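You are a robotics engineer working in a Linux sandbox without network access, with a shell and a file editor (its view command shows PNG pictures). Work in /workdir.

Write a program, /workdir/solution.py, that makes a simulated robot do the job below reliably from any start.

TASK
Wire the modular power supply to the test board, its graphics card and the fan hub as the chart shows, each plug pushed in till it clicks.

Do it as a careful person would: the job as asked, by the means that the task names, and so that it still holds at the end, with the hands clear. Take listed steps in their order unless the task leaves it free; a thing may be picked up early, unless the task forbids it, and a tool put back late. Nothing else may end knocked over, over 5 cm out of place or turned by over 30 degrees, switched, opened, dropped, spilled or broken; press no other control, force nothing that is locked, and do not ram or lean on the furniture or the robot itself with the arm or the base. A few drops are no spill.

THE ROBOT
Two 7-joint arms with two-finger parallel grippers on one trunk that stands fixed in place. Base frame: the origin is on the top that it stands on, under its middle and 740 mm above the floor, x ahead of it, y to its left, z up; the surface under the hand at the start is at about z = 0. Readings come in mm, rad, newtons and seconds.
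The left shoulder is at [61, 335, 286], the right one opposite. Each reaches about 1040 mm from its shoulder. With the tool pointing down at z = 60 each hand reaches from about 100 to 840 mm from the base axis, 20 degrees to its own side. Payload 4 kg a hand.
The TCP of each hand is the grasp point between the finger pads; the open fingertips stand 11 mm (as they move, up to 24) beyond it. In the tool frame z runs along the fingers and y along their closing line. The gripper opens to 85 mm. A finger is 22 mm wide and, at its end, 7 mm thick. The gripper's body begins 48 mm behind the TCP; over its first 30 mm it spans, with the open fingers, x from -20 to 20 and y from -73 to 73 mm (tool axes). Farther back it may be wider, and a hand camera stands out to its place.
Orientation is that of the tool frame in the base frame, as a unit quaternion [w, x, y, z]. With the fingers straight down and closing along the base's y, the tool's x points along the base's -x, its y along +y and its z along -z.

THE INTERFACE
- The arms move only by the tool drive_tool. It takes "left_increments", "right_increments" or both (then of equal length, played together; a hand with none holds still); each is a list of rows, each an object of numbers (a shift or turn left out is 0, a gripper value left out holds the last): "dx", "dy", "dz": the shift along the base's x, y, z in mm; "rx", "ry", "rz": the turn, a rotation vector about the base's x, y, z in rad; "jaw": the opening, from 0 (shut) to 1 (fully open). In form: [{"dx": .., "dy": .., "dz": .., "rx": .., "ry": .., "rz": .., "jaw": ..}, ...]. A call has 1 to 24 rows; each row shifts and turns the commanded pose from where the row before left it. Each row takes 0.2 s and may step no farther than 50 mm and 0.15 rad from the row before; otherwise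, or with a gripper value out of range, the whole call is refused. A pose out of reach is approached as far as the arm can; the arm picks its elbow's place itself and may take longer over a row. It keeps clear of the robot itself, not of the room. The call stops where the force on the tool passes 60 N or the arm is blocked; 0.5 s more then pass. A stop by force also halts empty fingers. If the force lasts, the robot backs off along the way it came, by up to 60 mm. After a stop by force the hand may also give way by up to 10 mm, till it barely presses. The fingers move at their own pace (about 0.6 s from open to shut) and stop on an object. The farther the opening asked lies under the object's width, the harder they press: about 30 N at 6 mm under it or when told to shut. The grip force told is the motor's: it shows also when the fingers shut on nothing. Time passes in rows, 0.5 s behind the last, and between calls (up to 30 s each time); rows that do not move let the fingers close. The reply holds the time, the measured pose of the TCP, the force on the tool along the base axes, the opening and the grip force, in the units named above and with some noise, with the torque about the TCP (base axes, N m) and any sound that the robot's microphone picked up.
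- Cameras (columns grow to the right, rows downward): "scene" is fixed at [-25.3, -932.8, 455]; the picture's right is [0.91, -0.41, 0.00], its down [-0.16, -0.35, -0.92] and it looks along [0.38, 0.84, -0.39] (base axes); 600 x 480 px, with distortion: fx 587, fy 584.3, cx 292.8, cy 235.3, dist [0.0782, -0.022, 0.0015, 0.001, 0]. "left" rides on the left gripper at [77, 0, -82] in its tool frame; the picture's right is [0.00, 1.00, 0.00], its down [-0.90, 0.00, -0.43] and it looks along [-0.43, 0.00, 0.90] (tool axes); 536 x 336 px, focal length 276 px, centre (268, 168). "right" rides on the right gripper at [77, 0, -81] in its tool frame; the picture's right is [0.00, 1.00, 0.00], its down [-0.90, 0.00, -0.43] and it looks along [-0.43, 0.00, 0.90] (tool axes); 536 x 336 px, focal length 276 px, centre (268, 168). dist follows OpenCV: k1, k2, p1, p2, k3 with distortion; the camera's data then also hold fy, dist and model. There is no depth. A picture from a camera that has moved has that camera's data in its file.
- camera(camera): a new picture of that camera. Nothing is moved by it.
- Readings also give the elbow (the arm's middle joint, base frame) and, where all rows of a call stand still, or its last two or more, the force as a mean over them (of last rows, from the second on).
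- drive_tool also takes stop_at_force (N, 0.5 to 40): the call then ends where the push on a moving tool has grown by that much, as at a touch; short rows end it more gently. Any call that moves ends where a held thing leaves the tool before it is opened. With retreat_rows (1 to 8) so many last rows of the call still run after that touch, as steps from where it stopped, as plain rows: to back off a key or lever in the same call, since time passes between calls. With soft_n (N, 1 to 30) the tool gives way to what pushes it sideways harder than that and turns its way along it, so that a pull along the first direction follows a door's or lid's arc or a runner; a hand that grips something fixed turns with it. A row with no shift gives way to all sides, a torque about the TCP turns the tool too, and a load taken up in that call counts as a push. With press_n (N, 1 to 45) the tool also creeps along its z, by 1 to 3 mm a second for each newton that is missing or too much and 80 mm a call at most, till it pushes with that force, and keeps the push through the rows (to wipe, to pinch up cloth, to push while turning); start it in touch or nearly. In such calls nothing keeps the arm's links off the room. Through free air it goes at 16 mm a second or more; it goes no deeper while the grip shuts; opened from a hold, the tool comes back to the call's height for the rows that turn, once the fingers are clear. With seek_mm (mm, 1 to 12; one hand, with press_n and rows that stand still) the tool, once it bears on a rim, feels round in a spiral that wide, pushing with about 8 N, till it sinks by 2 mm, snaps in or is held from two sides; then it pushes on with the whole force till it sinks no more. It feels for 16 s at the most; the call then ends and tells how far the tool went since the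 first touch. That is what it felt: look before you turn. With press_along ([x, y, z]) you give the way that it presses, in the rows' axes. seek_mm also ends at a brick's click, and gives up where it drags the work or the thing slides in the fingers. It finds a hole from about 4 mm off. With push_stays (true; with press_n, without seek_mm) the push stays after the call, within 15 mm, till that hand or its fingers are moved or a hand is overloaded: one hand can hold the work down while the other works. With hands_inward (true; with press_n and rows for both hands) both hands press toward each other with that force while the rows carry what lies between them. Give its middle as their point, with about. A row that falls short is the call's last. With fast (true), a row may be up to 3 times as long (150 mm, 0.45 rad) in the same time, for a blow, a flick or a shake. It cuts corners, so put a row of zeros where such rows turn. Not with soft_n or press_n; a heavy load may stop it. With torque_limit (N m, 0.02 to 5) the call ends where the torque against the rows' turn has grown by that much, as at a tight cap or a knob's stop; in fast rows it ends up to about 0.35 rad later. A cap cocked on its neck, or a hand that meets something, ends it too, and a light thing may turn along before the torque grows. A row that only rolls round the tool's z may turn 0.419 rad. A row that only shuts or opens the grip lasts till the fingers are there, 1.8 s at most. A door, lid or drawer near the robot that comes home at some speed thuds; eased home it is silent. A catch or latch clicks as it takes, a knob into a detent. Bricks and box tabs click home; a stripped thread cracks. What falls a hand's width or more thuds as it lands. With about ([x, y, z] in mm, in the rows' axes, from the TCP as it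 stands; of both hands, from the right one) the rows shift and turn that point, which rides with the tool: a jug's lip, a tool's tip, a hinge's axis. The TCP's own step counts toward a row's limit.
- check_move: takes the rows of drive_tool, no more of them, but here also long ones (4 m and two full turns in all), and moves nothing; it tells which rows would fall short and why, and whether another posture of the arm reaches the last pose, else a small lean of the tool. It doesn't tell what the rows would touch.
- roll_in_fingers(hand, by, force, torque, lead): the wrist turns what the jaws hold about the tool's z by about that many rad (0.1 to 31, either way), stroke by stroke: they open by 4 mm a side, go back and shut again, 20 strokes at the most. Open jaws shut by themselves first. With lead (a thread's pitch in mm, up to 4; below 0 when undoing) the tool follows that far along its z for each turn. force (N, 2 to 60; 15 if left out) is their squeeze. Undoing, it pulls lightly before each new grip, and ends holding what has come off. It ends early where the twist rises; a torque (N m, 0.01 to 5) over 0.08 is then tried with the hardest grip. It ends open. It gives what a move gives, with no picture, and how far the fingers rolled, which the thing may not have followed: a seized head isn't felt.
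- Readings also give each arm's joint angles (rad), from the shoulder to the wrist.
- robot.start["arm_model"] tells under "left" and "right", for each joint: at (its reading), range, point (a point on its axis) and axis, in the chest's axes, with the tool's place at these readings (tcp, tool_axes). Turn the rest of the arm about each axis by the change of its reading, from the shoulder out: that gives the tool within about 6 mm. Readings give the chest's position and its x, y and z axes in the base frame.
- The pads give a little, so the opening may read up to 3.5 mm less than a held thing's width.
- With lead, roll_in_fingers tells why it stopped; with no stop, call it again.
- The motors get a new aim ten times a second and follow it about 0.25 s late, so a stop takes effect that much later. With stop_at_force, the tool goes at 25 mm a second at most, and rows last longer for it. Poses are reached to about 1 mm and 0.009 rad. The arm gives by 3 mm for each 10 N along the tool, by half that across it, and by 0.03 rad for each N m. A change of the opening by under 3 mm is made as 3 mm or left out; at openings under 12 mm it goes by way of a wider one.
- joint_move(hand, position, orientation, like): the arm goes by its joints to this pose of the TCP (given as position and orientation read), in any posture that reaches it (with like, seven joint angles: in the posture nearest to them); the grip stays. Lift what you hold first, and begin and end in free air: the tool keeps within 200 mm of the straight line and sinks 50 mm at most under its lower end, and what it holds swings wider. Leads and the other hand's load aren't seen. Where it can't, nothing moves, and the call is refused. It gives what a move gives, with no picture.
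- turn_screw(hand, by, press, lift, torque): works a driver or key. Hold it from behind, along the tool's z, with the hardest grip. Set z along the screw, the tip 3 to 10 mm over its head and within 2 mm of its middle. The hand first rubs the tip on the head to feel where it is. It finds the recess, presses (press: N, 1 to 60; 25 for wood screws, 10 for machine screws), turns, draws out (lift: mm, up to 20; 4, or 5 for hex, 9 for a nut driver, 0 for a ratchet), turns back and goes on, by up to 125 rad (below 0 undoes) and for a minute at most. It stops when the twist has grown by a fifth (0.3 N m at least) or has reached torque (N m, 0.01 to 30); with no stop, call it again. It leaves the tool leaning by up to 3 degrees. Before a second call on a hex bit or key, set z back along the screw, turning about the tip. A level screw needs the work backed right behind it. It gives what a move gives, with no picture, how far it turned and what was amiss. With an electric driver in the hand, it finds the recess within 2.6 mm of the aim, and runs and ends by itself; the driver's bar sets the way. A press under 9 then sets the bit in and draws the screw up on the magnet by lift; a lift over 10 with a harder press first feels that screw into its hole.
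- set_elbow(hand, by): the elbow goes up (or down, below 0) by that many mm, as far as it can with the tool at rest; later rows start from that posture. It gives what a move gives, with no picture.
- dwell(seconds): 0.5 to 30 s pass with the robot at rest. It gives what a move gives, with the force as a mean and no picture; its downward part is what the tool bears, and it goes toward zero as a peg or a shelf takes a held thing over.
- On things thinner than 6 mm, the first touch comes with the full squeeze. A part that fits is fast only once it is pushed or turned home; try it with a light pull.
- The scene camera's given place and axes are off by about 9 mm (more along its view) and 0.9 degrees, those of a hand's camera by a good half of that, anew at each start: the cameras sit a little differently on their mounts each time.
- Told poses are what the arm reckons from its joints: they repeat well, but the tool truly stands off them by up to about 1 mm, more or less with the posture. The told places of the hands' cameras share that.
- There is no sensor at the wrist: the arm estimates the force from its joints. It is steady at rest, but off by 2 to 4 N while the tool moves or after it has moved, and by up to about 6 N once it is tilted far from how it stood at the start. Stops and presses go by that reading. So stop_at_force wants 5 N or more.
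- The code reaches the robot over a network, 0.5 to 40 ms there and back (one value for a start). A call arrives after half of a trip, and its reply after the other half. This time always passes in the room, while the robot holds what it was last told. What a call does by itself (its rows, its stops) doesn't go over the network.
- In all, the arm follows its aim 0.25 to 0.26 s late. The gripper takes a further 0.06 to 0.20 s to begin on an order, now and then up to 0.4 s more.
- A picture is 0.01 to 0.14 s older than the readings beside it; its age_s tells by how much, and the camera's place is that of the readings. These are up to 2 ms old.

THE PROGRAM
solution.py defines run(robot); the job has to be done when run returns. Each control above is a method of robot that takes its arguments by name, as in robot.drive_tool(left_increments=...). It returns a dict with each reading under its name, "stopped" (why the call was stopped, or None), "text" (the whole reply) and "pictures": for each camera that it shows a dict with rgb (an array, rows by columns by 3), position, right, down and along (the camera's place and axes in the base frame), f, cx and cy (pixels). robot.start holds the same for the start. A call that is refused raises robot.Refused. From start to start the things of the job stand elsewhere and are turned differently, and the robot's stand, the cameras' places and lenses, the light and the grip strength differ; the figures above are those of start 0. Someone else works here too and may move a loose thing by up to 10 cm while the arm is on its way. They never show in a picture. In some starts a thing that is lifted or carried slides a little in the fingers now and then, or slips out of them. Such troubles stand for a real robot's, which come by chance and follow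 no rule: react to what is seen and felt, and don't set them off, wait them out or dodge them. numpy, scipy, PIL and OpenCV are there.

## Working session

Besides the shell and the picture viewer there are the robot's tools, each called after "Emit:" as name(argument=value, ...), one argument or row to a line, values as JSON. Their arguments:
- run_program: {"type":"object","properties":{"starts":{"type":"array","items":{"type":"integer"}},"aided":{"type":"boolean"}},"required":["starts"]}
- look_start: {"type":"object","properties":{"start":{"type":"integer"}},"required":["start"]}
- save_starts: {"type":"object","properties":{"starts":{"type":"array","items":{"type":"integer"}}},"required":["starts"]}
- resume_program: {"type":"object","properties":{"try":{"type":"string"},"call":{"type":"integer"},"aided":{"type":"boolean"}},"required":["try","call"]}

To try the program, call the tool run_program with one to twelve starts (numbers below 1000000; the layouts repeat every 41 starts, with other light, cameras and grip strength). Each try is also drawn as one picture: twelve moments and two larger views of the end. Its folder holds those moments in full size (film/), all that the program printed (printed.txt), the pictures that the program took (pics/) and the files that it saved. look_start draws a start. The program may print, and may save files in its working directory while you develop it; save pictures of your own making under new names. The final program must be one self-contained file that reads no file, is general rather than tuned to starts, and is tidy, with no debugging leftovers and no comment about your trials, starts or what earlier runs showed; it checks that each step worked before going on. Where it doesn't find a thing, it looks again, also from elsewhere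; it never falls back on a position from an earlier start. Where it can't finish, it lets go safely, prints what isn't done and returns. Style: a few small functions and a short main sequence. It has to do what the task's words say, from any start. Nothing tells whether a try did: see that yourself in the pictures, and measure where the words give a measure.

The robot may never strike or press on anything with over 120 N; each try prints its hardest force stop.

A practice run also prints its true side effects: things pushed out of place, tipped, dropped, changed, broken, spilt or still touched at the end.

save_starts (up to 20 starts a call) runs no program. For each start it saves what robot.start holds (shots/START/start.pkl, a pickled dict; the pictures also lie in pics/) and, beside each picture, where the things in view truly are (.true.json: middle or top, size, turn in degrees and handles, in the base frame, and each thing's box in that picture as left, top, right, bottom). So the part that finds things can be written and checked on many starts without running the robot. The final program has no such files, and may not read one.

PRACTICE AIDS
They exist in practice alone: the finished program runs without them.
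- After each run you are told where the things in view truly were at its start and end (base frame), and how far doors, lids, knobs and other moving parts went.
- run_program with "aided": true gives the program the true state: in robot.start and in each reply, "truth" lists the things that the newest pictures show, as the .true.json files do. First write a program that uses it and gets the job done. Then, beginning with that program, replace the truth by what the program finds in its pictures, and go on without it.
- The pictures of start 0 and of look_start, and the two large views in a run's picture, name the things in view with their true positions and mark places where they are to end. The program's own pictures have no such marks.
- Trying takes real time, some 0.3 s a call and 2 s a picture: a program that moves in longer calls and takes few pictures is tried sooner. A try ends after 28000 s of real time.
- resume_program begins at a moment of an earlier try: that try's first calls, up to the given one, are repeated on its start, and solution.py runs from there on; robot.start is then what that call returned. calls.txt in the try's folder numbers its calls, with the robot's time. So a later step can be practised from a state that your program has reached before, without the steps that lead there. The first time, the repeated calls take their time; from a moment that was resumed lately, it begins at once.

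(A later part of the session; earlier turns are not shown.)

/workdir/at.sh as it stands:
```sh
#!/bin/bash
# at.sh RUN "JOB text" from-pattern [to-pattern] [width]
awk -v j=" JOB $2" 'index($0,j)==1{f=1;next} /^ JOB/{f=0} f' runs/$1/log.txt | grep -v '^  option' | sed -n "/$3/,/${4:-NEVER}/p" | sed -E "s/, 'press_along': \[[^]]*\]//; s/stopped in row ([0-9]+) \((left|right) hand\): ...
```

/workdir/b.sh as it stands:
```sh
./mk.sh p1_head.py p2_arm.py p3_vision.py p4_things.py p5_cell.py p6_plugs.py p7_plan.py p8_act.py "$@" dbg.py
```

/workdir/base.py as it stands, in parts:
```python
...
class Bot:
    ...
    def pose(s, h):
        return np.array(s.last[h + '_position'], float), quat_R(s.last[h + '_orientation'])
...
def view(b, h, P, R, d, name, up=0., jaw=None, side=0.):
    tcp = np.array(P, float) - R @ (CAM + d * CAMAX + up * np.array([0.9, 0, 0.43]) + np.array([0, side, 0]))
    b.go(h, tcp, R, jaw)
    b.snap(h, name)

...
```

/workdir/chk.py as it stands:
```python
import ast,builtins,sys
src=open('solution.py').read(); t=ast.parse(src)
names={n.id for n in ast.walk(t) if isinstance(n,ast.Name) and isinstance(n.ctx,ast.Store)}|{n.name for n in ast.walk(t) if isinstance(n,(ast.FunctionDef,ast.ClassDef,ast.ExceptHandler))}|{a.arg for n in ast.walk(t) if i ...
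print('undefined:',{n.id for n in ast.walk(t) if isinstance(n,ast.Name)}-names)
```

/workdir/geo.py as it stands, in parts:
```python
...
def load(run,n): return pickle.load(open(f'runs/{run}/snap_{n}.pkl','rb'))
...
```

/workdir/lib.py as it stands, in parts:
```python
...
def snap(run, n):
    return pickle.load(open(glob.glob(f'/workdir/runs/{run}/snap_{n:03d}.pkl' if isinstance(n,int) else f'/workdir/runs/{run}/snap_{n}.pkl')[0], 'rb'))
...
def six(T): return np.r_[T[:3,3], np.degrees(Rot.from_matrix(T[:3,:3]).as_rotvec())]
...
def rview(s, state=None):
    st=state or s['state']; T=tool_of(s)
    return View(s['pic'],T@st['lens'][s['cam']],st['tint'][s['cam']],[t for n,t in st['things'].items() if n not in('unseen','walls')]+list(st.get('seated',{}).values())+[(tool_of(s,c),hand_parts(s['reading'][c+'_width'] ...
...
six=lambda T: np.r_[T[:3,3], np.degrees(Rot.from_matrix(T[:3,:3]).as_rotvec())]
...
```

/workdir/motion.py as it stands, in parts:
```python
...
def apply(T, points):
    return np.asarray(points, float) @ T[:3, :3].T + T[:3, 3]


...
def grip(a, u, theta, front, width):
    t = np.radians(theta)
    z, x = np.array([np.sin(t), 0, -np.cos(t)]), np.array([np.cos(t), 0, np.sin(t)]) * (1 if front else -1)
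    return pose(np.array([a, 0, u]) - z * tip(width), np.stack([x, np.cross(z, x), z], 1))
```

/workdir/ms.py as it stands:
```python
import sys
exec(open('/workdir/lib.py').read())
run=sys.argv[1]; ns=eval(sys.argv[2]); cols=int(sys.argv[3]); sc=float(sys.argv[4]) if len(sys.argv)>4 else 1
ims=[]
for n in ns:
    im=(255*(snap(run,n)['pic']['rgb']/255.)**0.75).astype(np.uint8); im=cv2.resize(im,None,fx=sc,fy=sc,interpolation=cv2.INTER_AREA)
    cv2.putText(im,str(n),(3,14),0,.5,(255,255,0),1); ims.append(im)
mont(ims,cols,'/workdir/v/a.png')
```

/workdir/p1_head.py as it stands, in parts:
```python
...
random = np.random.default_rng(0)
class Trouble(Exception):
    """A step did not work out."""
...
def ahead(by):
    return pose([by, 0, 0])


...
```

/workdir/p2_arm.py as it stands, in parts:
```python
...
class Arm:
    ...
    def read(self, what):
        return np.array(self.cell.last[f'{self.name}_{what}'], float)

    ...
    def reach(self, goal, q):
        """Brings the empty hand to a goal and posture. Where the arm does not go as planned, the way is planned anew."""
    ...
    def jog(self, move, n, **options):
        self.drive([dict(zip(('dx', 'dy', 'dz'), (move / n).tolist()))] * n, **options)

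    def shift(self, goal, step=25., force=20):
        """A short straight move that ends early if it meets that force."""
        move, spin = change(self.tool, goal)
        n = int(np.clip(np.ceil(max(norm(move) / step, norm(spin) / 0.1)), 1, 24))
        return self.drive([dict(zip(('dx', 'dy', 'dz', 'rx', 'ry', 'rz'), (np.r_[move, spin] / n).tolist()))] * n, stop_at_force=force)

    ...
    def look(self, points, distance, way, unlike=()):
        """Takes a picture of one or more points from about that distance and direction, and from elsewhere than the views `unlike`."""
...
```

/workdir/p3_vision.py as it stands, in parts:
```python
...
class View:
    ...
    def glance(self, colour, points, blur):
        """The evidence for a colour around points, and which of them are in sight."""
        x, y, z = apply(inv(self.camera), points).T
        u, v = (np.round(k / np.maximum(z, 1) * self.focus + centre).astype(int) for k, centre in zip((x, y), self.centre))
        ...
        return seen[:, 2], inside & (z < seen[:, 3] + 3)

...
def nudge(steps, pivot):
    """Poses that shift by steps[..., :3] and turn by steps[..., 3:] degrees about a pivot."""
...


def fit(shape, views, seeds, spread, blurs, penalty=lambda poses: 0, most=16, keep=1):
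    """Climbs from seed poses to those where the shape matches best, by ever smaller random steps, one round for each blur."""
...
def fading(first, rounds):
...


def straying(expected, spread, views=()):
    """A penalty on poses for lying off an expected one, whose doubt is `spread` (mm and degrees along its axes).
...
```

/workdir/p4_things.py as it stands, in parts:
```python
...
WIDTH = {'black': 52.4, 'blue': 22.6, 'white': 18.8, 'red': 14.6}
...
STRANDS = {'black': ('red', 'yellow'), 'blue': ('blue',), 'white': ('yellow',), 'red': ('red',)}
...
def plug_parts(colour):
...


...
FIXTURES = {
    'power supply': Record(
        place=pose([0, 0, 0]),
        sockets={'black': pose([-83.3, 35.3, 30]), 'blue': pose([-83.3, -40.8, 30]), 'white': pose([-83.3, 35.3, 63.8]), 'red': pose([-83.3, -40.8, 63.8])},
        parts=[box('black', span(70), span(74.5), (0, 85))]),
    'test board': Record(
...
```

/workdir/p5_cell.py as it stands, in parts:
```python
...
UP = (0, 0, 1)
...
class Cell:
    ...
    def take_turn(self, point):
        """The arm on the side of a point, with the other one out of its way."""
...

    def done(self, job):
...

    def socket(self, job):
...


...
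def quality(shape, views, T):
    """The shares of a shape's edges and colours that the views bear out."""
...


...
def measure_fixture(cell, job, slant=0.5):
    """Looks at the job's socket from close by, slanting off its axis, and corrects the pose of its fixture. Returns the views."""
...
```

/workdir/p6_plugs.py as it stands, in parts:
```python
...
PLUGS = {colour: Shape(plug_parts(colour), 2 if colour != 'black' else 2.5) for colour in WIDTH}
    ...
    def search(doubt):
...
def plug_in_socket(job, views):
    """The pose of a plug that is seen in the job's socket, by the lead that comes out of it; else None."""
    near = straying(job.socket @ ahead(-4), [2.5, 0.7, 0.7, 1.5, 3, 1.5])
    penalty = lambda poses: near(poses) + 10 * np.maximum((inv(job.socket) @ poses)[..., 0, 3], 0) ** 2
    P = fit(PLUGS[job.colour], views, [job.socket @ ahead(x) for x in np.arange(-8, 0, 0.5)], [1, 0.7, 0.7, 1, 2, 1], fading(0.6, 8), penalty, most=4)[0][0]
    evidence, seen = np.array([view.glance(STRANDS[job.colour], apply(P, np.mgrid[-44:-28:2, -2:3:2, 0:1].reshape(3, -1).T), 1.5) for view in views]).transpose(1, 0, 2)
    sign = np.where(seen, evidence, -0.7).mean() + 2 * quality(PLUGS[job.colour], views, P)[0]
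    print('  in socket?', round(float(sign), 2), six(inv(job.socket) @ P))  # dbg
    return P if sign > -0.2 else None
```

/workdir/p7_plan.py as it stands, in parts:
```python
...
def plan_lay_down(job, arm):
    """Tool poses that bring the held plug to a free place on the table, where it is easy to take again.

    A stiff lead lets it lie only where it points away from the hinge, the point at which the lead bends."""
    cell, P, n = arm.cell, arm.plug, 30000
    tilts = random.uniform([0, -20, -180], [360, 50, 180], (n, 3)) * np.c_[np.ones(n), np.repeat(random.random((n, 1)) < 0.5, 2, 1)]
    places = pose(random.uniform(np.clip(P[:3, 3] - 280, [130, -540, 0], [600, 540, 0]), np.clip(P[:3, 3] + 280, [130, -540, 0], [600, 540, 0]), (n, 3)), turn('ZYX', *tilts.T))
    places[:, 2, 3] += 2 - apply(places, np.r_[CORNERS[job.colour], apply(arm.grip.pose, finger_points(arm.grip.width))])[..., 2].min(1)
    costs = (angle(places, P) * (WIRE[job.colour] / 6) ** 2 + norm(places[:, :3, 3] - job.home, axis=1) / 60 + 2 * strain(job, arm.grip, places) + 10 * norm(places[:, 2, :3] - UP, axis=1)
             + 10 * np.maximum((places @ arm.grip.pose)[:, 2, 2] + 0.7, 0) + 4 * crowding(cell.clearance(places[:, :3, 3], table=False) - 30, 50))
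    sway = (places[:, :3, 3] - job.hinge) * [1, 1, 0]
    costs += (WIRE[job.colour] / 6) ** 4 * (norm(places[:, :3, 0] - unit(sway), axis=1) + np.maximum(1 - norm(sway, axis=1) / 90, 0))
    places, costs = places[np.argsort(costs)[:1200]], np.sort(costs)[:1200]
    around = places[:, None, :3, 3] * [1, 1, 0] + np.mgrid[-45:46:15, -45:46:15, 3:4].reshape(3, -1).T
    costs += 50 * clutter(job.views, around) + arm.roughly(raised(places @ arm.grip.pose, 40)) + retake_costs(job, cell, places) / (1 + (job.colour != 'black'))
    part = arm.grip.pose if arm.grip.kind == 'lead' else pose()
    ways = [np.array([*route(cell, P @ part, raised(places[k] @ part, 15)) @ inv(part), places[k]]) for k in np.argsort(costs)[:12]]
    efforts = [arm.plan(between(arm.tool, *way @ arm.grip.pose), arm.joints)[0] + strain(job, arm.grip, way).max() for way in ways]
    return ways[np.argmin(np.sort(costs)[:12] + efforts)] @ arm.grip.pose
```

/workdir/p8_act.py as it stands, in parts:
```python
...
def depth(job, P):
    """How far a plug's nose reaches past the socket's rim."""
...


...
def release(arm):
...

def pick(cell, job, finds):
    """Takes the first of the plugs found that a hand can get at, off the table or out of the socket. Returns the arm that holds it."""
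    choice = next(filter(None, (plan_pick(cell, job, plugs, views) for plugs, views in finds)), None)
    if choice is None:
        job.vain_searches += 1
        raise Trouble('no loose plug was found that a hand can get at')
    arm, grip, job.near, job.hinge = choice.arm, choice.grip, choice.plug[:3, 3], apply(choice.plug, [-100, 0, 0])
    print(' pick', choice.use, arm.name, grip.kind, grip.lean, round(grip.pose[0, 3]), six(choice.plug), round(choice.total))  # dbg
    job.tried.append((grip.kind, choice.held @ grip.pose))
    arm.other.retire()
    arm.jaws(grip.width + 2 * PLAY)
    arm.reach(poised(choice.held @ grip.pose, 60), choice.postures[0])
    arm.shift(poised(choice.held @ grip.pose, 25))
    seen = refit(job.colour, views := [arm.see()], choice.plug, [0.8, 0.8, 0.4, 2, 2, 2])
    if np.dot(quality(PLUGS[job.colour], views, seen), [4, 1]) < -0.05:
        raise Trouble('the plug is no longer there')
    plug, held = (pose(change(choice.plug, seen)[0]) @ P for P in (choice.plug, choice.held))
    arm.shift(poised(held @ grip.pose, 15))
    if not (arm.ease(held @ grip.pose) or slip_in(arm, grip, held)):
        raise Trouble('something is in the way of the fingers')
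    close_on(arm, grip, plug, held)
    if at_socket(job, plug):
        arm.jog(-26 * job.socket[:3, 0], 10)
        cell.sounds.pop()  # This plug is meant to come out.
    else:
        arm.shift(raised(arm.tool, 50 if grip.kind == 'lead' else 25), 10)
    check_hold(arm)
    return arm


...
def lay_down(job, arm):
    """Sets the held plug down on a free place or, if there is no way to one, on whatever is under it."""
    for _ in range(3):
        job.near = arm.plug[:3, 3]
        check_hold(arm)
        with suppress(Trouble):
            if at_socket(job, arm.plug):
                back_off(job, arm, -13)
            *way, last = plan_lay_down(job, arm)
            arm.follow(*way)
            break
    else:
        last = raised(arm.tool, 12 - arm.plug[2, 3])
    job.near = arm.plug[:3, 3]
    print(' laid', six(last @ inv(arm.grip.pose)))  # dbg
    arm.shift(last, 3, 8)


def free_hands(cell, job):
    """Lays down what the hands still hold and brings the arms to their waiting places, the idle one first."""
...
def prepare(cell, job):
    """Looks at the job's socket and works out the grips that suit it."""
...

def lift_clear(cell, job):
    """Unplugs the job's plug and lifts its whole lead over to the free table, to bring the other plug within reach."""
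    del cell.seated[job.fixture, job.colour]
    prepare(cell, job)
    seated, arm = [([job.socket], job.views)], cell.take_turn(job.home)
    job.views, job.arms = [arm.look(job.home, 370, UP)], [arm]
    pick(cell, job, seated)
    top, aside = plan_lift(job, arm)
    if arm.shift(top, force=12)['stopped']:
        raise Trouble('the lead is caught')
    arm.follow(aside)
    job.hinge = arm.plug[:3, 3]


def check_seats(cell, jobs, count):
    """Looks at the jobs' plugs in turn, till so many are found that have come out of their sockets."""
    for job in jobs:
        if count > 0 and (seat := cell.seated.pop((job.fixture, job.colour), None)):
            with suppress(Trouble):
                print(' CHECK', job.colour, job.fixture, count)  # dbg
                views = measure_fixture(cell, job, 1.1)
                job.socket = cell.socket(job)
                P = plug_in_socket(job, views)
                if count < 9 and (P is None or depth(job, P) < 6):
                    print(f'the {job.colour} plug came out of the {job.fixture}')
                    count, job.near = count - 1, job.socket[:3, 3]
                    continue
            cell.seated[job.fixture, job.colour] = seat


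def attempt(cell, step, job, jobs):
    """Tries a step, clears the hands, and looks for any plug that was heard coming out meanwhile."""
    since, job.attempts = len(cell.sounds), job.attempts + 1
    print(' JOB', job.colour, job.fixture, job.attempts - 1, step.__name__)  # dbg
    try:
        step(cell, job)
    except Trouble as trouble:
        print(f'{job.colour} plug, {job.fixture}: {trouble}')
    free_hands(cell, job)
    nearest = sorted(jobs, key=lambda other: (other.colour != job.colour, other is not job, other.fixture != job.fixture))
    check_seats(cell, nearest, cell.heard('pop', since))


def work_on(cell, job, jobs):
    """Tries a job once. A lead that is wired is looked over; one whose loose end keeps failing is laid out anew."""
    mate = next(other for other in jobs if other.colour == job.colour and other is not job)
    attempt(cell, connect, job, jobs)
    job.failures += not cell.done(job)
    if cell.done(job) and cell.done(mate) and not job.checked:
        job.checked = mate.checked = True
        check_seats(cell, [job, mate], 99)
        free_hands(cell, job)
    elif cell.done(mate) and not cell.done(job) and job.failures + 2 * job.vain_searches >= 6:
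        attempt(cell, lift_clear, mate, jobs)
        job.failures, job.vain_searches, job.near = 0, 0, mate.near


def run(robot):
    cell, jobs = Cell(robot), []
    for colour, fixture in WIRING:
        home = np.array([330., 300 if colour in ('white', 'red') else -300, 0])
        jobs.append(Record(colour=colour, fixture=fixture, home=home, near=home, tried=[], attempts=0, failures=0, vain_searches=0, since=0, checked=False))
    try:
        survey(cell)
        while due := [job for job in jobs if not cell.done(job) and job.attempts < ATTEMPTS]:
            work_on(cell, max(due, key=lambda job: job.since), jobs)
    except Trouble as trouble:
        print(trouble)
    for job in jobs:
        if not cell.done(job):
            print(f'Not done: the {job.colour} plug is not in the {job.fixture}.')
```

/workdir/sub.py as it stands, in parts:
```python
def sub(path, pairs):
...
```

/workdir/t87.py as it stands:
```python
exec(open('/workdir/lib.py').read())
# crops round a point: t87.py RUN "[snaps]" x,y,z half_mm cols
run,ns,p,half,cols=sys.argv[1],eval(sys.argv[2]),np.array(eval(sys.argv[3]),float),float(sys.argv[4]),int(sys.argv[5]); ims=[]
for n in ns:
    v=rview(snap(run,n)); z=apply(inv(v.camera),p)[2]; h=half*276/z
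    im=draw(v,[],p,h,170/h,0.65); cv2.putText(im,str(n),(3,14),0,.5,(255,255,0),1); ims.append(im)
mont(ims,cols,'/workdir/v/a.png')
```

```bash
cd /workdir && cat > t93.py <<'E'
exec(open('/workdir/lib.py').read())
import re
# collect seat-check views
out=[]
for run in sorted(glob.glob('runs/043_*')):
    L=open(run+'/log.txt').read().split('\n'); r=run[5:]
    for i,l in enumerate(L):
        if l.startswith(' CHECK') and l.endswith('99'):
            w=l.split(); colour=w[1]; fx=' '.join(w[2:4]); ns=[]
            for m in L[i+1:i+80]:
                if 'in socket?' in m or 'CHECK' in m or 'JOB' in m: break
                if (g:=re.search(r'snap (\d+)',m)): ns.append(int(g.group(1)))
                if m.startswith(' fixture'): fl=m
            if len(ns)!=2: continue
            v=np.array(re.findall(r'-?\d+\.?\d*',fl.split('[')[1]),float); T=pose(v[:3],Rot.from_rotvec(v[3:],degrees=True).as_matrix())
            ss=[snap(r,n) for n in ns]; S=T@FIXTURES[fx].sockets[colour]
            ts=[t for s in ss for t in s['truth'] or [] if t['name'].startswith(colour) and 'plug' in t['name'] and norm(t['centre']-S[:3,3])<30]
            for s in ss: s['state']['things'][fx]=(T,FIXTURES[fx].parts)
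            out.append((r,colour,fx,ns,S,ss,ts[-1] if ts else None))
pickle.dump(out,open('seats.pkl','wb'))
for r,colour,fx,ns,S,ss,t in sorted(out,key=lambda o:o[1:3]):
    print(r[-3:],colour,fx[:1],ns,t and (apply(inv(S),t['centre']).round(1),t['yaw'],t['tilt']),end=' ; ')
E
python3 t93.py | sed 's/array//g; s/ \+/ /g' | cut -c1-6000
```

```text
205 black p [30, 31] (([-9.1, -0.3, 2. ]), -90.0, 88) ; 216 black p [30, 31] (([-9.7, 0.4, 2. ]), -90.0, 88) ; 218 black p [57, 58] (([-13.1, -1.9, 3. ]), -84.0, 85) ; 219 black p [30, 31] (([-10.2, 0.8, 2. ]), -91.0, 89) ; 220 black p [30, 31] (([-9.8, 0.3, 2. ]), -91.0, 90) ; 221 black p [30, 31] (([-8.9, 1.7, 2. ]), -92.0, 90) ; 222 black p [30, 31] (([-8.7, 0.4, 3. ]), -90.0, 86) ; 223 black p [30, 31] (([-9.6, -0.5, 2. ]), -90.0, 88) ; 225 black p [30, 31] (([-10.6, -1.3, 2. ]), -91.0, 88) ; 243 black p [38, 39] (([-9.8, -0.8, 3. ]), -91.0, 86) ; 205 black t [28, 29] (([-9.5, -0.2, 3.6]), -180.0, 5) ; 216 black t [28, 29] (([-9.5, -0.3, 2.9]), 180.0, 5) ; 218 black t [55, 56] (([-12.5, -1.9, 3.4]), 179.0, 8) ; 219 black t [28, 29] (([-9.5, 0.1, 0.2]), 180.0, 1) ; 220 black t [28, 29] (([-9.5, -0.2, 2. ]), -180.0, 2) ; 221 black t [28, 29] (([-9.5, 0.8, 2.6]), -180.0, 5) ; 222 black t [28, 29] (([-9.5, 0.5, 1.6]), -180.0, 1) ; 223 black t [28, 29] (([-9.5, -0.2, 2.5]), 180.0, 2) ; 225 black t [28, 29] (([-9.5, 0.2, 4.4]), -180.0, 3) ; 243 black t [36, 37] (([-9.5, -0.7, 2.5]), -180.0, 1) ; 205 blue f [66, 67] (([-10. , -0.2, 2.4]), -90.0, 1) ; 216 blue f [54, 55] (([-10. , -0.4, 2.3]), -90.0, 1) ; 218 blue f [95, 96] (([-10. , -0. , 2.4]), -90.0, 1) ; 219 blue f [54, 55] (([-10. , 0.8, 3. ]), -90.0, 2) ; 220 blue f [66, 67] (([-10. , 0.5, 1.6]), -90.0, 1) ; 221 blue f [66, 67] (([-10. , -0.5, 3. ]), -90.0, 1) ; 222 blue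 f [68, 69] (([-10. , -1.9, 1.2]), -90.0, 3) ; 223 blue f [72, 73] (([-10. , -1.2, 1.9]), -90.0, 1) ; 225 blue f [65, 66] (([-10. , -2. , 1.8]), -90.0, 1) ; 243 blue f [74, 75] (([-10. , -1. , 1.2]), -90.0, 1) ; 205 blue p [68, 69] (([-9.5, 0. , 2. ]), -91.0, 89) ; 216 blue p [56, 57] (([-9.3, 1. , 2. ]), -90.0, 90) ; 218 blue p [97, 98] (([-8.6, 0.4, 1. ]), -90.0, 91) ; 219 blue p [56, 57] (([-8.2, 1.7, 2. ]), -90.0, 90) ; 220 blue p [68, 69] (([-8.9, 0.5, 2. ]), -90.0, 90) ; 221 blue p [68, 69] (([-7.9, 0.9, 2. ]), -90.0, 90) ; 222 blue p [70, 71] (([-8.6, -1.4, 1. ]), -90.0, 91) ; 223 blue p [74, 75] (([-9. , -0.6, 2. ]), -90.0, 89) ; 225 blue p [67, 68] (([-9.5, -1.3, 2. ]), -90.0, 90) ; 243 blue p [76, 77] (([-9.4, -0.3, 1. ]), -90.0, 91) ; 205 red p [189, 190] (([-10.5, 1.5, 2.2]), -93.0, 88) ; 218 red p [167, 168] (([-9.2, -0.2, 2.2]), -90.0, 89) ; 219 red p [159, 160] (([-8.8, 0.7, 2.2]), -90.0, 89) ; 220 red p [148, 149] (([-9.8, 0.3, 1.2]), -90.0, 91) ; 222 red p [168, 169] (([-7.3, -0.2, 2.2]), -90.0, 90) ; 223 red p [144, 145] (([-9.6, -0.3, 2.2]), -90.0, 90) ; 225 red p [143, 144] (([-9.6, -2.2, 2.2]), -90.0, 90) ; 205 red t [191, 192] (([-9.5, -0.3, 3.3]), 90.0, 3) ; 218 red t [169, 170] (([-9.5, -1.1, 3. ]), 90.0, 3) ; 219 red t [161, 162] (([-10.5, 0.4, 2.5]), 90.0, 4) ; 220 red t [150, 151] (([-9.5, -0.2, 2.3]), 89.0, 0) ; 222 red t [170, 171] (([-9.5, 0. , 3.8]), 90.0, 6) ; 223 red t [146, 147] (([-9.5, -0.3, 3.4]), 90.0, 2) ; 225 red t [145, 146] (([-9.5, -1.8, 2.3]), 90.0, 1) ; 205 white p [94, 95] (([-10.9, 0.1, 2.2]), -91.0, 87) ; 216 white p [124, 125] (([-9.7, 0.7, 2.2]), -90.0, 90) ; 218 white p [121, 122] (([-9.1, 0.2, 2.2]), -90.0, 90) ; 219 white p [98, 99] (([-9.4, 1.5, 2.2]), -91.0, 90) ; 220 white p [118, 119] (([-9.9, 0.2, 2.2]), -90.0, 88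) ; 222 white p [114, 115] (([-7.4, -0.7, 2.2]), -91.0, 88) ; 223 white p [98, 99] (([-9.3, -0.3, 1.2]), -90.0, 91) ; 225 white p [97, 98] (([-9.5, -1.7, 2.2]), -89.0, 90) ; 243 white p [104, 105] (([-9.4, 0.4, 2.2]), -90.0, 89) ; 205 white t [96, 97] (([-9.5, -0.4, 2.7]), -90.0, 1) ; 216 white t [126, 127] (([-9.5, 0.7, 1.1]), -89.0, 1) ; 218 white t [123, 124] (([-9.5, -1.6, 2.2]), -90.0, 2) ; 219 white t [100, 101] (([-9.5, 0.4, 3.8]), -89.0, 1) ; 220 white t [120, 121] (([-9.5, 1. , 2.3]), -89.0, 1) ; 222 white t [116, 117] (([-9.5, 0.6, 1.5]), -91.0, 1) ; 223 white t [100, 101] (([-9.5, 0.4, 1.8]), -90.0, 2) ; 225 white t [99, 100] (([-9.5, 1.2, 1.4]), -90.0, 1) ; 243 white t [106, 107] (([-9.5, 1.3, 2.2]), -89.0, 2) ; 
```

```bash
cd /workdir && cat > t94.py <<'E'
exec(open('/workdir/lib.py').read())
D=pickle.load(open('seats.pkl','rb'))
def views_of(ss,colour,fx):
    vs=[]
    for s in ss:
        st=dict(s['state']); st['seated']={k:v for k,v in st['seated'].items() if k!=(fx,colour)}
        vs.append(rview(s,st))
    return vs
def seat(colour,S,views):
    near = straying(S @ ahead(-2), [4, 1, 1, 2, 4, 3])
    penalty = lambda poses: near(poses) + 10 * np.maximum((inv(S) @ poses)[..., 0, 3]-1, 0) ** 2
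    n=600
    seeds=S@pose(random.uniform(-8,1,(n,1))*[1,0,0])@nudge(random.normal(size=(n,6))*[0,.5,.5,1,3,3]*np.linspace(0,1.5,n)[:,None],np.array([5.,0,0]))
    P,W = fit(PLUGS[colour], views, seeds, [1, 0.7, 0.7, 1, 2, 2], fading(0.6, 10), penalty, most=12)
    return P[0],W[0]
res={}
for r,colour,fx,ns,S,ss,t in sorted(D,key=lambda o:o[1:3]):
    vs=views_of(ss,colour,fx); o=[]
    for d in (0,3):
        P,W=seat(colour,S@ahead(d),vs); o.append(six(inv(S@ahead(d))@P)[0])
    res.setdefault((colour,fx),[]).append(f"{r[-3:]}:{o[0]:.1f}/{o[1]:.1f}(t{apply(inv(S),t['centre'])[0]+9.5:.1f})")
for k,v in res.items(): print(*k,*v)
E
time python3 t94.py
```

```text
black power supply 205:0.2/-2.8(t0.4) 216:-0.4/-3.4(t-0.2) 218:-7.1/-7.7(t-3.6) 219:-0.2/-3.2(t-0.7) 220:-0.0/-3.1(t-0.3) 221:-0.9/-3.8(t0.6) 222:-0.0/-2.9(t0.8) 223:-0.2/-3.1(t-0.1) 225:-0.9/-3.0(t-1.1) 243:0.5/-2.4(t-0.3)
black test board 205:0.1/-2.8(t0.0) 216:-0.6/-4.0(t0.0) 218:-2.4/-5.6(t-3.0) 219:0.9/-3.2(t0.0) 220:-0.9/0.1(t0.0) 221:-1.2/-4.1(t0.0) 222:0.2/-2.8(t0.0) 223:0.2/-3.0(t0.0) 225:-0.3/-3.4(t0.0) 243:-0.2/-2.8(t0.0)
blue fan hub 205:-0.8/-3.7(t-0.5) 216:-0.8/-3.8(t-0.5) 218:-0.4/-3.4(t-0.5) 219:-1.1/-4.0(t-0.5) 220:-0.5/-3.5(t-0.5) 221:-2.0/-5.0(t-0.5) 222:-1.1/-4.1(t-0.5) 223:-0.6/-3.5(t-0.5) 225:-0.4/-3.4(t-0.5) 243:-0.8/-3.7(t-0.5)
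blue power supply 205:-0.8/-3.8(t-0.0) 216:-0.7/-3.7(t0.2) 218:-0.4/-3.3(t0.9) 219:-0.8/-3.7(t1.3) 220:-0.4/-3.3(t0.6) 221:-1.2/-4.3(t1.6) 222:-0.1/-3.4(t0.9) 223:-0.7/-3.7(t0.5) 225:-1.1/-4.1(t-0.0) 243:-0.5/-3.5(t0.1)
red power supply 205:-1.5/-4.5(t-1.0) 218:-1.6/-4.6(t0.3) 219:-0.7/-3.6(t0.7) 220:-0.2/-3.3(t-0.3) 222:-0.5/-3.5(t2.2) 223:-0.7/-3.7(t-0.1) 225:-0.3/-3.2(t-0.1)
red test board 205:-0.6/-3.6(t0.0) 218:-1.4/-4.4(t0.0) 219:-2.2/-5.0(t-1.0) 220:-0.9/-2.5(t0.0) 222:0.3/-2.5(t0.0) 223:-1.1/-4.1(t0.0) 225:-0.6/-3.7(t0.0)
white power supply 205:-2.0/-5.0(t-1.4) 216:-1.7/-4.7(t-0.2) 218:-1.4/-4.3(t0.4) 219:-1.0/-4.0(t0.1) 220:-1.1/-4.1(t-0.4) 222:-0.7/-3.7(t2.1) 223:-0.5/-3.5(t0.2) 225:-0.5/-3.7(t-0.0) 243:-1.8/-4.6(t0.1)
white test board 205:0.5/-2.5(t-0.0) 216:-1.2/-4.1(t0.0) 218:-0.4/-3.5(t0.0) 219:-0.5/-3.2(t0.0) 220:-0.6/-4.0(t0.0) 222:-0.4/-3.4(t0.0) 223:-0.1/-3.1(t0.0) 225:-0.4/-3.4(t0.0) 243:0.2/-2.9(t0.0)
real	1m19.587s
user	1m15.828s
sys	0m6.269s
```

```bash
cd /workdir && ./at.sh 043_start216 "red power supply 1" "pick" "CHECK" 170 | awk '!/refit/' | head -70; python3 ms.py 043_start216 "[171,172,173,174,175,176]" 3 0.75
```

```text
pick handover left nose 170 11 [346.9 189.3 10.7 139.2 72.5 -11.2] 108
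#1243 dr l 2556.9 [388.8,228.5,75.1] F [1.0,-3.0,-0.7] w 25.5 0.1 
#1244 jm l 2558.8 [414.5,240.1,214.3] e 0.4 dq 0.01 F [1.8,-1.5,-0.9] w 25.5 
#1245 jm l 2560.2 [389.5,219.9,222.4] e 0.3 dq 0.02 F [0.9,-2.6,0.4] w 25.5 
#1246 jm l 2561.6 [361.9,209.3,223.6] e 0.5 dq 0.02 F [3.0,-1.0,0.1] w 25.5 
#1247 jm l 2563.7 [358.3,205.1,87.9] e 0.6 dq 0.02 F [2.0,-3.4,-0.4] w 25.5 
#1248 dr l 2565.6 [358.4,204.2,52.3] F [1.0,-1.5,0.7] w 25.5 0.0 {saf: 20} 
#1249 snap 171 left
#1250 dr l 2567.5 [356.9,202.3,43.7] F [2.4,-2.3,1.4] w 25.5 0.0 {saf: 20} 
#1251 dr l 2569.2 [357.7,203.2,28.0] F [0.4,-1.6,0.1] w 25.5 0.2 {saf: 8} 
#1252 dr l 2570.4 [358.0,203.4,28.0] F [0.8,-1.1,0.0] w 11.9 31.0 
#1253 dr l 2571.9 [358.1,203.2,53.4] F [0.5,-2.0,0.3] w 11.9 30.9 {saf: 20} 
handover 34 [ 382.7 -175. 207.9 95. 89.1 -52.7]
#1254 jm l 2583.1 [357.9,203.7,152.3] e 0.5 dq 0.01 F [0.5,-1.7,0.6] w 11.9 
#1255 jm l 2584.8 [367.0,85.4,171.1] e 0.2 dq 0.02 F [-0.8,-1.8,-0.3] w 11.9 
#1256 jm l 2587.2 [375.7,-32.6,190.0] e 0.2 dq 0.01 F [1.3,-1.4,-1.7] w 11.9 
#1257 jm l 2589.3 [384.3,-150.3,209.3] e 0.3 dq 0.04 F [0.8,-1.0,0.1] w 11.9 
#1258 dr r 2590.2 [250.6,-550.0,400.8] F [-1.3,1.0,0.4] w 36.0 0.1 
#1259 jm r 2592.3 [280.5,-512.5,401.2] e 0.8 dq 0.05 F [-1.0,0.9,0.7] w 36.0 
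#1260 jm r 2594.0 [326.3,-461.7,368.9] e 0.6 dq 0.05 F [-1.6,1.9,0.4] w 36.0 
#1261 jm r 2595.8 [372.6,-382.0,307.9] e 0.9 dq 0.01 F [1.0,2.3,0.2] w 36.0 
#1262 REFUSED joint_move it found no way there; nothing moved
#1263 dr r 2599.4 [375.0,-320.9,259.9] F [0.3,2.8,-0.7] w 36.0 0.1 {saf: 18} 
#1264 jm r 2600.8 [378.2,-258.4,212.8] e 1.0 dq 0.01 F [2.1,2.2,-0.5] w 36.0 
#1265 snap 172 left
#1266 snap 173 right
#1267 dr r 2604.5 [379.2,-219.5,203.7] F [-0.1,2.1,-1.5] w 36.0 0.0 {saf: 20} 
#1268 snap 174 left
#1269 snap 175 right
#1270 dr r 2607.5 [380.3,-206.4,207.4] F [0.0,3.9,0.5] w 36.0 0.1 {saf: 20} 
take 0 [-1. -0. 0.] -3 [5.1]
#1271 dr r 2608.9 [379.9,-195.8,213.1] F [0.6,2.5,-0.6] w 36.0 0.0 {saf: 8} 
#1272 dr r 2610.1 [380.0,-196.0,212.9] F [2.4,1.9,-1.7] w 14.7 30.6 
#1273 dr l 2611.0 [384.5,-150.3,209.1] F [0.3,-1.7,1.1] w 25.5 0.1 
#1274 dr l 2612.3 [385.2,-129.4,211.7] F [-0.2,-1.3,0.6] w 25.5 0.0 {saf: 20} 
#1275 dr l 2615.3 [386.6,-84.4,250.1] F [-1.3,-1.8,-0.1] w 25.5 0.0 {saf: 12} 
#1276 jm l 2618.2 [302.2,94.2,346.3] e 0.4 dq 0.13 F [0.0,-2.6,0.5] w 25.5 
#1277 jm l 2621.2 [250.2,400.4,399.6] e 0.6 dq 0.02 F [1.6,-0.7,-0.1] w 25.5 
#1278 jm r 2622.7 [380.4,-193.3,200.8] e 0.3 dq 0.01 F [0.8,3.3,-1.6] w 14.7 
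#1279 jm r 2624.1 [381.1,-191.0,188.7] e 0.5 dq 0.01 F [1.2,2.0,-1.8] w 14.7 
#1280 jm r 2625.7 [381.8,-188.8,175.8] e 0.4 dq 0.02 F [-1.1,4.1,0.3] w 14.7 
#1281 jm r 2628.0 [381.7,-186.0,164.0] e 0.8 dq 0.04 F [-0.8,4.0,-0.2] w 14.7 
#1282 jm r 2630.3 [382.3,-184.0,151.9] e 0.8 dq 0.05 F [-3.1,3.4,0.3] w 14.7 
#1283 jm r 2632.0 [380.2,-175.8,85.3] e 10.4 dq 0.04 F [-8.6,15.2,9.4] w 14.7 
#1284 jm r 2633.6 [383.0,-183.8,152.1] e 0.8 dq 0.03 F [-1.4,0.9,0.5] w 14.7 
red plug,power supply: the lead is caught
#1285 jm r 2649.9 [368.3,-207.8,153.1] e 5.7 dq 0.04 F [-3.5,10.2,2.2] w 14.7 
#1286 jm r 2651.6 [353.5,-227.4,153.7] e 15.4 dq 0.06 F [-7.2,31.4,4.4] w 14.7 
#1287 jm r 2653.2 [368.8,-207.6,153.5] e 0.7 dq 0.02 F [-0.4,0.2,0.3] w 14.7 
#1288 jm r 2670.3 [365.1,-223.6,153.6] e 8.4 dq 0.05 F [-5.3,17.9,3.5] w 14.7 
#1289 jm r 2671.7 [368.5,-207.9,153.8] e 0.5 dq 0.02 F [-2.2,-0.1,0.3] w 14.3 
#1290 jm r 2682.3 [360.5,-230.3,153.6] e 13.1 dq 0.06 F [-6.7,25.5,3.3] w 14.3 
#1291 jm r 2683.7 [368.7,-207.7,154.6] e 0.8 dq 0.03 F [-1.8,1.4,-0.5] w 14.3 
laid [ 381.6 -212.4 12. 0.3 0.6 -23.6]
#1292 dr r 2689.5 [369.5,-208.4,31.1] F [-1.3,1.4,3.3] w 14.3 30.7 {saf: 8} STOP24 touch{heard: pop,thud}
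#1293 dr r 2690.6 [368.5,-208.1,30.8] F [-0.7,0.7,1.7] w 28.0 0.1 
#1294 dr r 2691.4 [368.5,-208.0,30.8] F [-1.0,0.5,1.7] w 28.0 0.1 
#1295 dr r 2694.3 [369.5,-208.7,90.6] F [-0.2,-1.8,-1.1] w 28.3 0.1 {saf: 12} 
#1296 dr r 2700.2 [369.6,-210.1,224.3] F [-1.5,0.6,0.1] w 28.3 0.1 {saf: 12} 
#1297 jm r 2702.6 [377.1,-284.2,249.4] e 0.9 dq 0.03 F [-1.2,1.4,0.1] w 28.3 
#1298 jm r 2705.0 [379.4,-357.0,298.3] e 0.4 dq 0.02 F [-0.4,0.4,0.0] w 28.3 
#1299 jm r 2707.3 [355.0,-426.9,357.6] e 0.8 dq 0.11 F [-0.1,0.1,-0.4] w 28.3 
#1300 jm r 2709.6 [315.2,-475.7,403.0] e 0.5 dq 0.05 F [0.3,0.0,-1.4] w 28.3 
#1301 jm r 2711.9 [280.5,-509.6,418.8] e 0.4 dq 0.08 F [0.3,0.2,0.6] w 28.3 
#1302 jm r 2714.5 [250.4,-550.4,400.6] e 0.8 dq 0.07 F [0.1,0.1,2.1] w 28.3 
CHECK red test board 1
```

View /workdir/v/a.png

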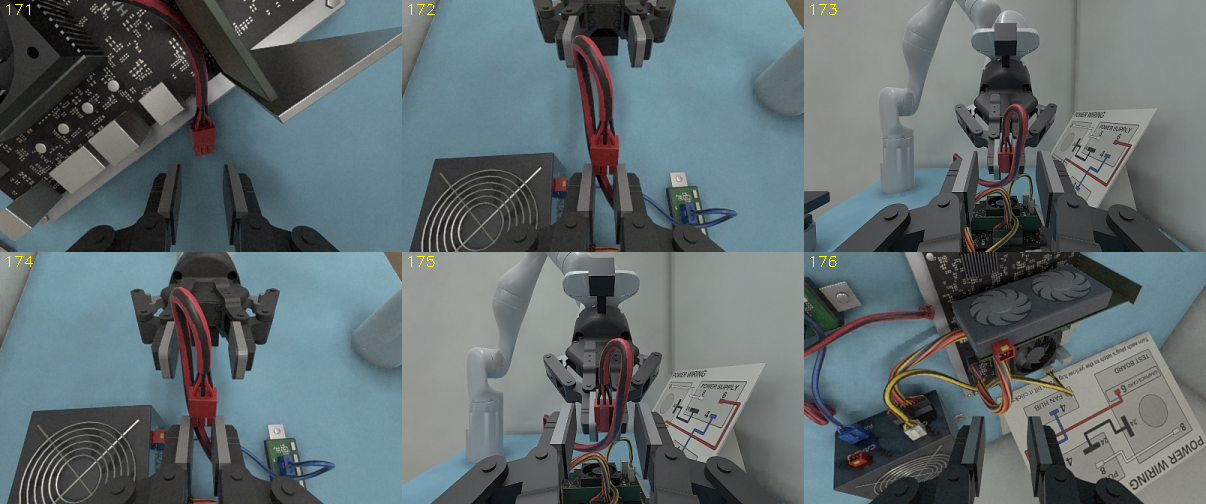

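```bash
cd /workdir && cat > t95.py <<'E'
exec(open('/workdir/t94.py').read().split('res={}')[0])
res={}
for r,colour,fx,ns,S,ss,t in sorted(D,key=lambda o:o[1:3]):
    if fx!='power supply' or colour not in('white','red'): continue
    under={'white':'black','red':'blue'}[colour]; T=ss[0]['state']['things'][fx][0]
    for s in ss: s['state']['seated'][fx,colour]=(S,plug_parts(colour))
    S=T@FIXTURES[fx].sockets[under]
    vs=views_of(ss,under,fx); o=[]
    for d in (0,3):
        P,W=seat(under,S@ahead(d),vs); o.append(six(inv(S@ahead(d))@P)[0])
    P,W=seat(under,S,vs)
    evidence, seen = np.array([view.glance(STRANDS[under], apply(P, np.mgrid[-44:-28:2, -2:3:2, 0:1].reshape(3, -1).T), 1.5) for view in vs]).transpose(1, 0, 2)
    sign = np.where(seen, evidence, -0.7).mean() + 2 * quality(PLUGS[under], vs, P)[0]
    res.setdefault((under,fx),[]).append(f"{r[-3:]}:{o[0]:.1f}/{o[1]:.1f} s{sign:.2f}")
for k,v in res.items(): print(*k,*v)
E
time python3 t95.py
```

```text
blue power supply 205:-1.2/-4.2 s0.38 218:0.4/-2.6 s0.39 219:-0.4/-3.5 s0.40 220:-0.9/-3.8 s0.35 222:-0.9/-3.9 s0.39 223:-0.8/-3.7 s0.29 225:-0.6/-3.5 s0.01
black power supply 205:-0.8/-3.8 s0.43 216:0.1/-2.9 s0.61 218:0.0/-2.8 s0.64 219:-0.2/-3.2 s0.44 220:0.2/-2.9 s0.36 222:-0.6/-3.7 s0.36 223:0.4/-2.6 s0.48 225:-0.7/-3.9 s0.24 243:-1.4/-4.4 s0.49
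real	0m33.814s
user	0m31.992s
sys	0m2.798s
```

```bash
cd /workdir && python3 t79.py "black,power supply" 043_start218; python3 t79.py "black,test board" 043_start218; python3 t87.py 043_start218 "[55,56,57,58,121,122]" "$(python3 -c "
import pickle
D=pickle.load(open('seats.pkl','rb'))
print(','.join(str(round(k)) for k in [d for d in D if d[0].endswith('218') and d[1]=='black' and d[2][0]=='p'][0][4][:3,3]))")" 55 3
```

```text
043_start218 016 103 [419.0, -107.0, 32.0] -90.0 90 1
043_start218 047 258 [415.0, -109.0, 30.0] -83.0 95 1
043_start218 054 300 [415.0, -109.0, 33.0] -83.0 85 1
043_start218 055 325 [415.0, -109.0, 33.0] -84.0 84 1
043_start218 056 330 [415.0, -109.0, 33.0] -84.0 85 1
043_start218 055 325 [395.0, -7.0, 45.0] 180.0 8 1
043_start218 056 330 [395.0, -7.0, 45.0] 179.0 8 1
043_start218 057 335 [395.0, -7.0, 45.0] 179.0 9 1
```

View /workdir/v/a.png

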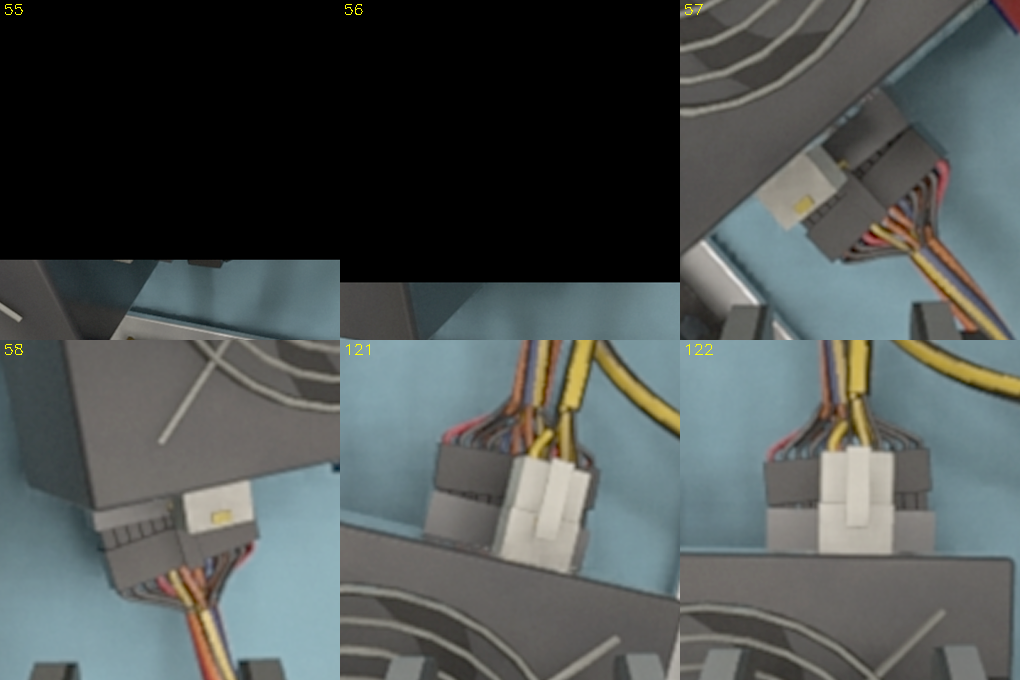

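```bash
cd /workdir && cat sub.py && cat > ed.py <<'E'
from sub import sub
sub('p6_plugs.py', [(("    near = straying(job.socket @ ahead(-4)", "    evidence, seen = np.array([view.glance(STRANDS[job.colour], apply(P, np.mgrid[-44"),
'''    near = straying(job.socket @ ahead(-2), [4, 1, 1, 2, 4, 4])
    penalty = lambda poses: near(poses) + 10 * np.maximum((inv(job.socket) @ poses)[..., 0, 3] - 1, 0) ** 2
    seeds = job.socket @ pose(random.uniform(-8, 1, (800, 1)) * [1, 0, 0]) @ nudge(random.normal(size=(800, 6)) * [0, 0.5, 0.5, 1, 3, 3], np.array([5., 0, 0]))
    P = fit(PLUGS[job.colour], views, seeds, [1, 0.7, 0.7, 1, 2, 2], fading(0.6, 10), penalty, most=12)[0][0]
''')])
sub('p8_act.py', [
("""        arm.jog(-26 * job.socket[:3, 0], 10)
        cell.sounds.pop()  # This plug is meant to come out.
""", """        unplug(job, arm)
"""),
("def pick(cell, job, finds):", '''def unplug(job, arm):
    """Draws the plug straight out of its socket, if the jaws hold it squarely."""
    if arm.width > WIDTH[job.colour] + 2.5 or arm.shift(pose(-26 * job.socket[:3, 0]) @ arm.tool, 2, 40)['stopped']:
        release(arm)
        raise Trouble('the plug could not be drawn out')
    arm.cell.sounds[-1] = ''  # This plug was meant to come out.


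def pick(cell, job, finds):'''),
(("def lift_clear(cell, job):", "    top, aside = plan_lift"), '''def lift_clear(cell, job):
    """Unplugs the job's plug and lifts its whole lead over to the free table, to bring the other plug within reach."""
    seat = cell.seated.pop((job.fixture, job.colour))
    try:
        prepare(cell, job)
        seated, arm = [([job.socket], job.views)], cell.take_turn(job.home)
        job.views, job.arms = [arm.look(job.home, 370, UP)], [arm]
        pick(cell, job, seated)
    except Trouble:
        cell.seated[job.fixture, job.colour] = seat
        raise
'''),
(("def check_seats(", "def attempt("), '''def has_come_out(cell, job):
    """Whether two looks agree that the job's plug is not home in its socket."""
    with suppress(Trouble):
        for _ in range(2):
            print(' CHECK', job.colour, job.fixture)  # dbg
            views = measure_fixture(cell, job, 1.1)
            job.socket = cell.socket(job)
            if (P := plug_in_socket(job, views)) is not None and depth(job, P) > 7.3:
                return False
        return True


def check_seats(cell, jobs, count):
    """Looks at the jobs' plugs in turn, till so many are found that have come out of their sockets."""
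    for job in jobs:
        if count > 0 and (seat := cell.seated.pop((job.fixture, job.colour), None)):
            if has_come_out(cell, job):
                print(f'the {job.colour} plug came out of the {job.fixture}')
                count, job.near = count - 1, job.socket[:3, 3]
            else:
                cell.seated[job.fixture, job.colour] = seat


'''),
(("    if cell.done(job) and cell.done(mate) and not job.checked:", "def run(robot)"), '''    if cell.done(job) and cell.done(mate) and not job.checked:
        job.checked = True
        check_seats(cell, [job, mate], 2)
        free_hands(cell, job)
    elif cell.done(mate) and not cell.done(job) and job.failures + 2 * job.vain_searches >= 6:
        attempt(cell, lift_clear, mate, jobs)
        if not cell.done(mate):
            job.failures, job.vain_searches, job.near = 0, 0, mate.near


'''),
("    print(' laid', six(last @ inv(arm.grip.pose)))  # dbg\n", "    job.laid.append(job.near)\n    print(' laid', six(last @ inv(arm.grip.pose)))  # dbg\n"),
("tried=[], attempts", "tried=[], laid=[], attempts"),
])
sub('p7_plan.py', [("    sway = (places[:, :3, 3] - job.hinge) * [1, 1, 0]\n", "    costs += sum(15 * np.maximum(1 - norm(places[:, :2, 3] - spot[:2], axis=1) / 120, 0) for spot in job.laid)\n    sway = (places[:, :3, 3] - job.hinge) * [1, 1, 0]\n")])
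E
python3 ed.py && ./b.sh && python3 chk.py; sed -n '/^def plug_in_socket/,$p' p6_plugs.py; sed -n '/^def lift_clear/,$p' p8_act.py
```

```text
def sub(path, pairs):
    s=open(path).read()
    for a,b in pairs:
        if isinstance(a,tuple):
            i=s.index(a[0]); j=s.index(a[1],i) if a[1] else len(s); s=s[:i]+b+s[j:]
        else:
            assert a in s,(path,a); s=s.replace(a,b)
    open(path,'w').write(s)
undefined: set()
def plug_in_socket(job, views):
    """The pose of a plug that is seen in the job's socket, by the lead that comes out of it; else None."""
    near = straying(job.socket @ ahead(-2), [4, 1, 1, 2, 4, 4])
    penalty = lambda poses: near(poses) + 10 * np.maximum((inv(job.socket) @ poses)[..., 0, 3] - 1, 0) ** 2
    seeds = job.socket @ pose(random.uniform(-8, 1, (800, 1)) * [1, 0, 0]) @ nudge(random.normal(size=(800, 6)) * [0, 0.5, 0.5, 1, 3, 3], np.array([5., 0, 0]))
    P = fit(PLUGS[job.colour], views, seeds, [1, 0.7, 0.7, 1, 2, 2], fading(0.6, 10), penalty, most=12)[0][0]
    evidence, seen = np.array([view.glance(STRANDS[job.colour], apply(P, np.mgrid[-44:-28:2, -2:3:2, 0:1].reshape(3, -1).T), 1.5) for view in views]).transpose(1, 0, 2)
    sign = np.where(seen, evidence, -0.7).mean() + 2 * quality(PLUGS[job.colour], views, P)[0]
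    print('  in socket?', round(float(sign), 2), six(inv(job.socket) @ P))  # dbg
    return P if sign > -0.2 else None
def lift_clear(cell, job):
    """Unplugs the job's plug and lifts its whole lead over to the free table, to bring the other plug within reach."""
    seat = cell.seated.pop((job.fixture, job.colour))
    try:
        prepare(cell, job)
        seated, arm = [([job.socket], job.views)], cell.take_turn(job.home)
        job.views, job.arms = [arm.look(job.home, 370, UP)], [arm]
        pick(cell, job, seated)
    except Trouble:
        cell.seated[job.fixture, job.colour] = seat
        raise
    top, aside = plan_lift(job, arm)
    if arm.shift(top, force=12)['stopped']:
        raise Trouble('the lead is caught')
    arm.follow(aside)
    job.hinge = arm.plug[:3, 3]


def has_come_out(cell, job):
    """Whether two looks agree that the job's plug is not home in its socket."""
    with suppress(Trouble):
        for _ in range(2):
            print(' CHECK', job.colour, job.fixture)  # dbg
            views = measure_fixture(cell, job, 1.1)
            job.socket = cell.socket(job)
            if (P := plug_in_socket(job, views)) is not None and depth(job, P) > 7.3:
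                return False
        return True


def check_seats(cell, jobs, count):
    """Looks at the jobs' plugs in turn, till so many are found that have come out of their sockets."""
    for job in jobs:
        if count > 0 and (seat := cell.seated.pop((job.fixture, job.colour), None)):
            if has_come_out(cell, job):
                print(f'the {job.colour} plug came out of the {job.fixture}')
                count, job.near = count - 1, job.socket[:3, 3]
            else:
                cell.seated[job.fixture, job.colour] = seat


def attempt(cell, step, job, jobs):
    """Tries a step, clears the hands, and looks for any plug that was heard coming out meanwhile."""
    since, job.attempts = len(cell.sounds), job.attempts + 1
    print(' JOB', job.colour, job.fixture, job.attempts - 1, step.__name__)  # dbg
    try:
        step(cell, job)
    except Trouble as trouble:
        print(f'{job.colour} plug, {job.fixture}: {trouble}')
    free_hands(cell, job)
    nearest = sorted(jobs, key=lambda other: (other.colour != job.colour, other is not job, other.fixture != job.fixture))
    check_seats(cell, nearest, cell.heard('pop', since))


def work_on(cell, job, jobs):
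    """Tries a job once. A lead that is wired is looked over; one whose loose end keeps failing is laid out anew."""
    mate = next(other for other in jobs if other.colour == job.colour and other is not job)
    attempt(cell, connect, job, jobs)
    job.failures += not cell.done(job)
    if cell.done(job) and cell.done(mate) and not job.checked:
        job.checked = True
        check_seats(cell, [job, mate], 2)
        free_hands(cell, job)
    elif cell.done(mate) and not cell.done(job) and job.failures + 2 * job.vain_searches >= 6:
        attempt(cell, lift_clear, mate, jobs)
        if not cell.done(mate):
            job.failures, job.vain_searches, job.near = 0, 0, mate.near


def run(robot):
    cell, jobs = Cell(robot), []
    for colour, fixture in WIRING:
        home = np.array([330., 300 if colour in ('white', 'red') else -300, 0])
        jobs.append(Record(colour=colour, fixture=fixture, home=home, near=home, tried=[], laid=[], attempts=0, failures=0, vain_searches=0, since=0, checked=False))
    try:
        survey(cell)
        while due := [job for job in jobs if not cell.done(job) and job.attempts < ATTEMPTS]:
            work_on(cell, max(due, key=lambda job: job.since), jobs)
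    except Trouble as trouble:
        print(trouble)
    for job in jobs:
        if not cell.done(job):
            print(f'Not done: the {job.colour} plug is not in the {job.fixture}.')
```

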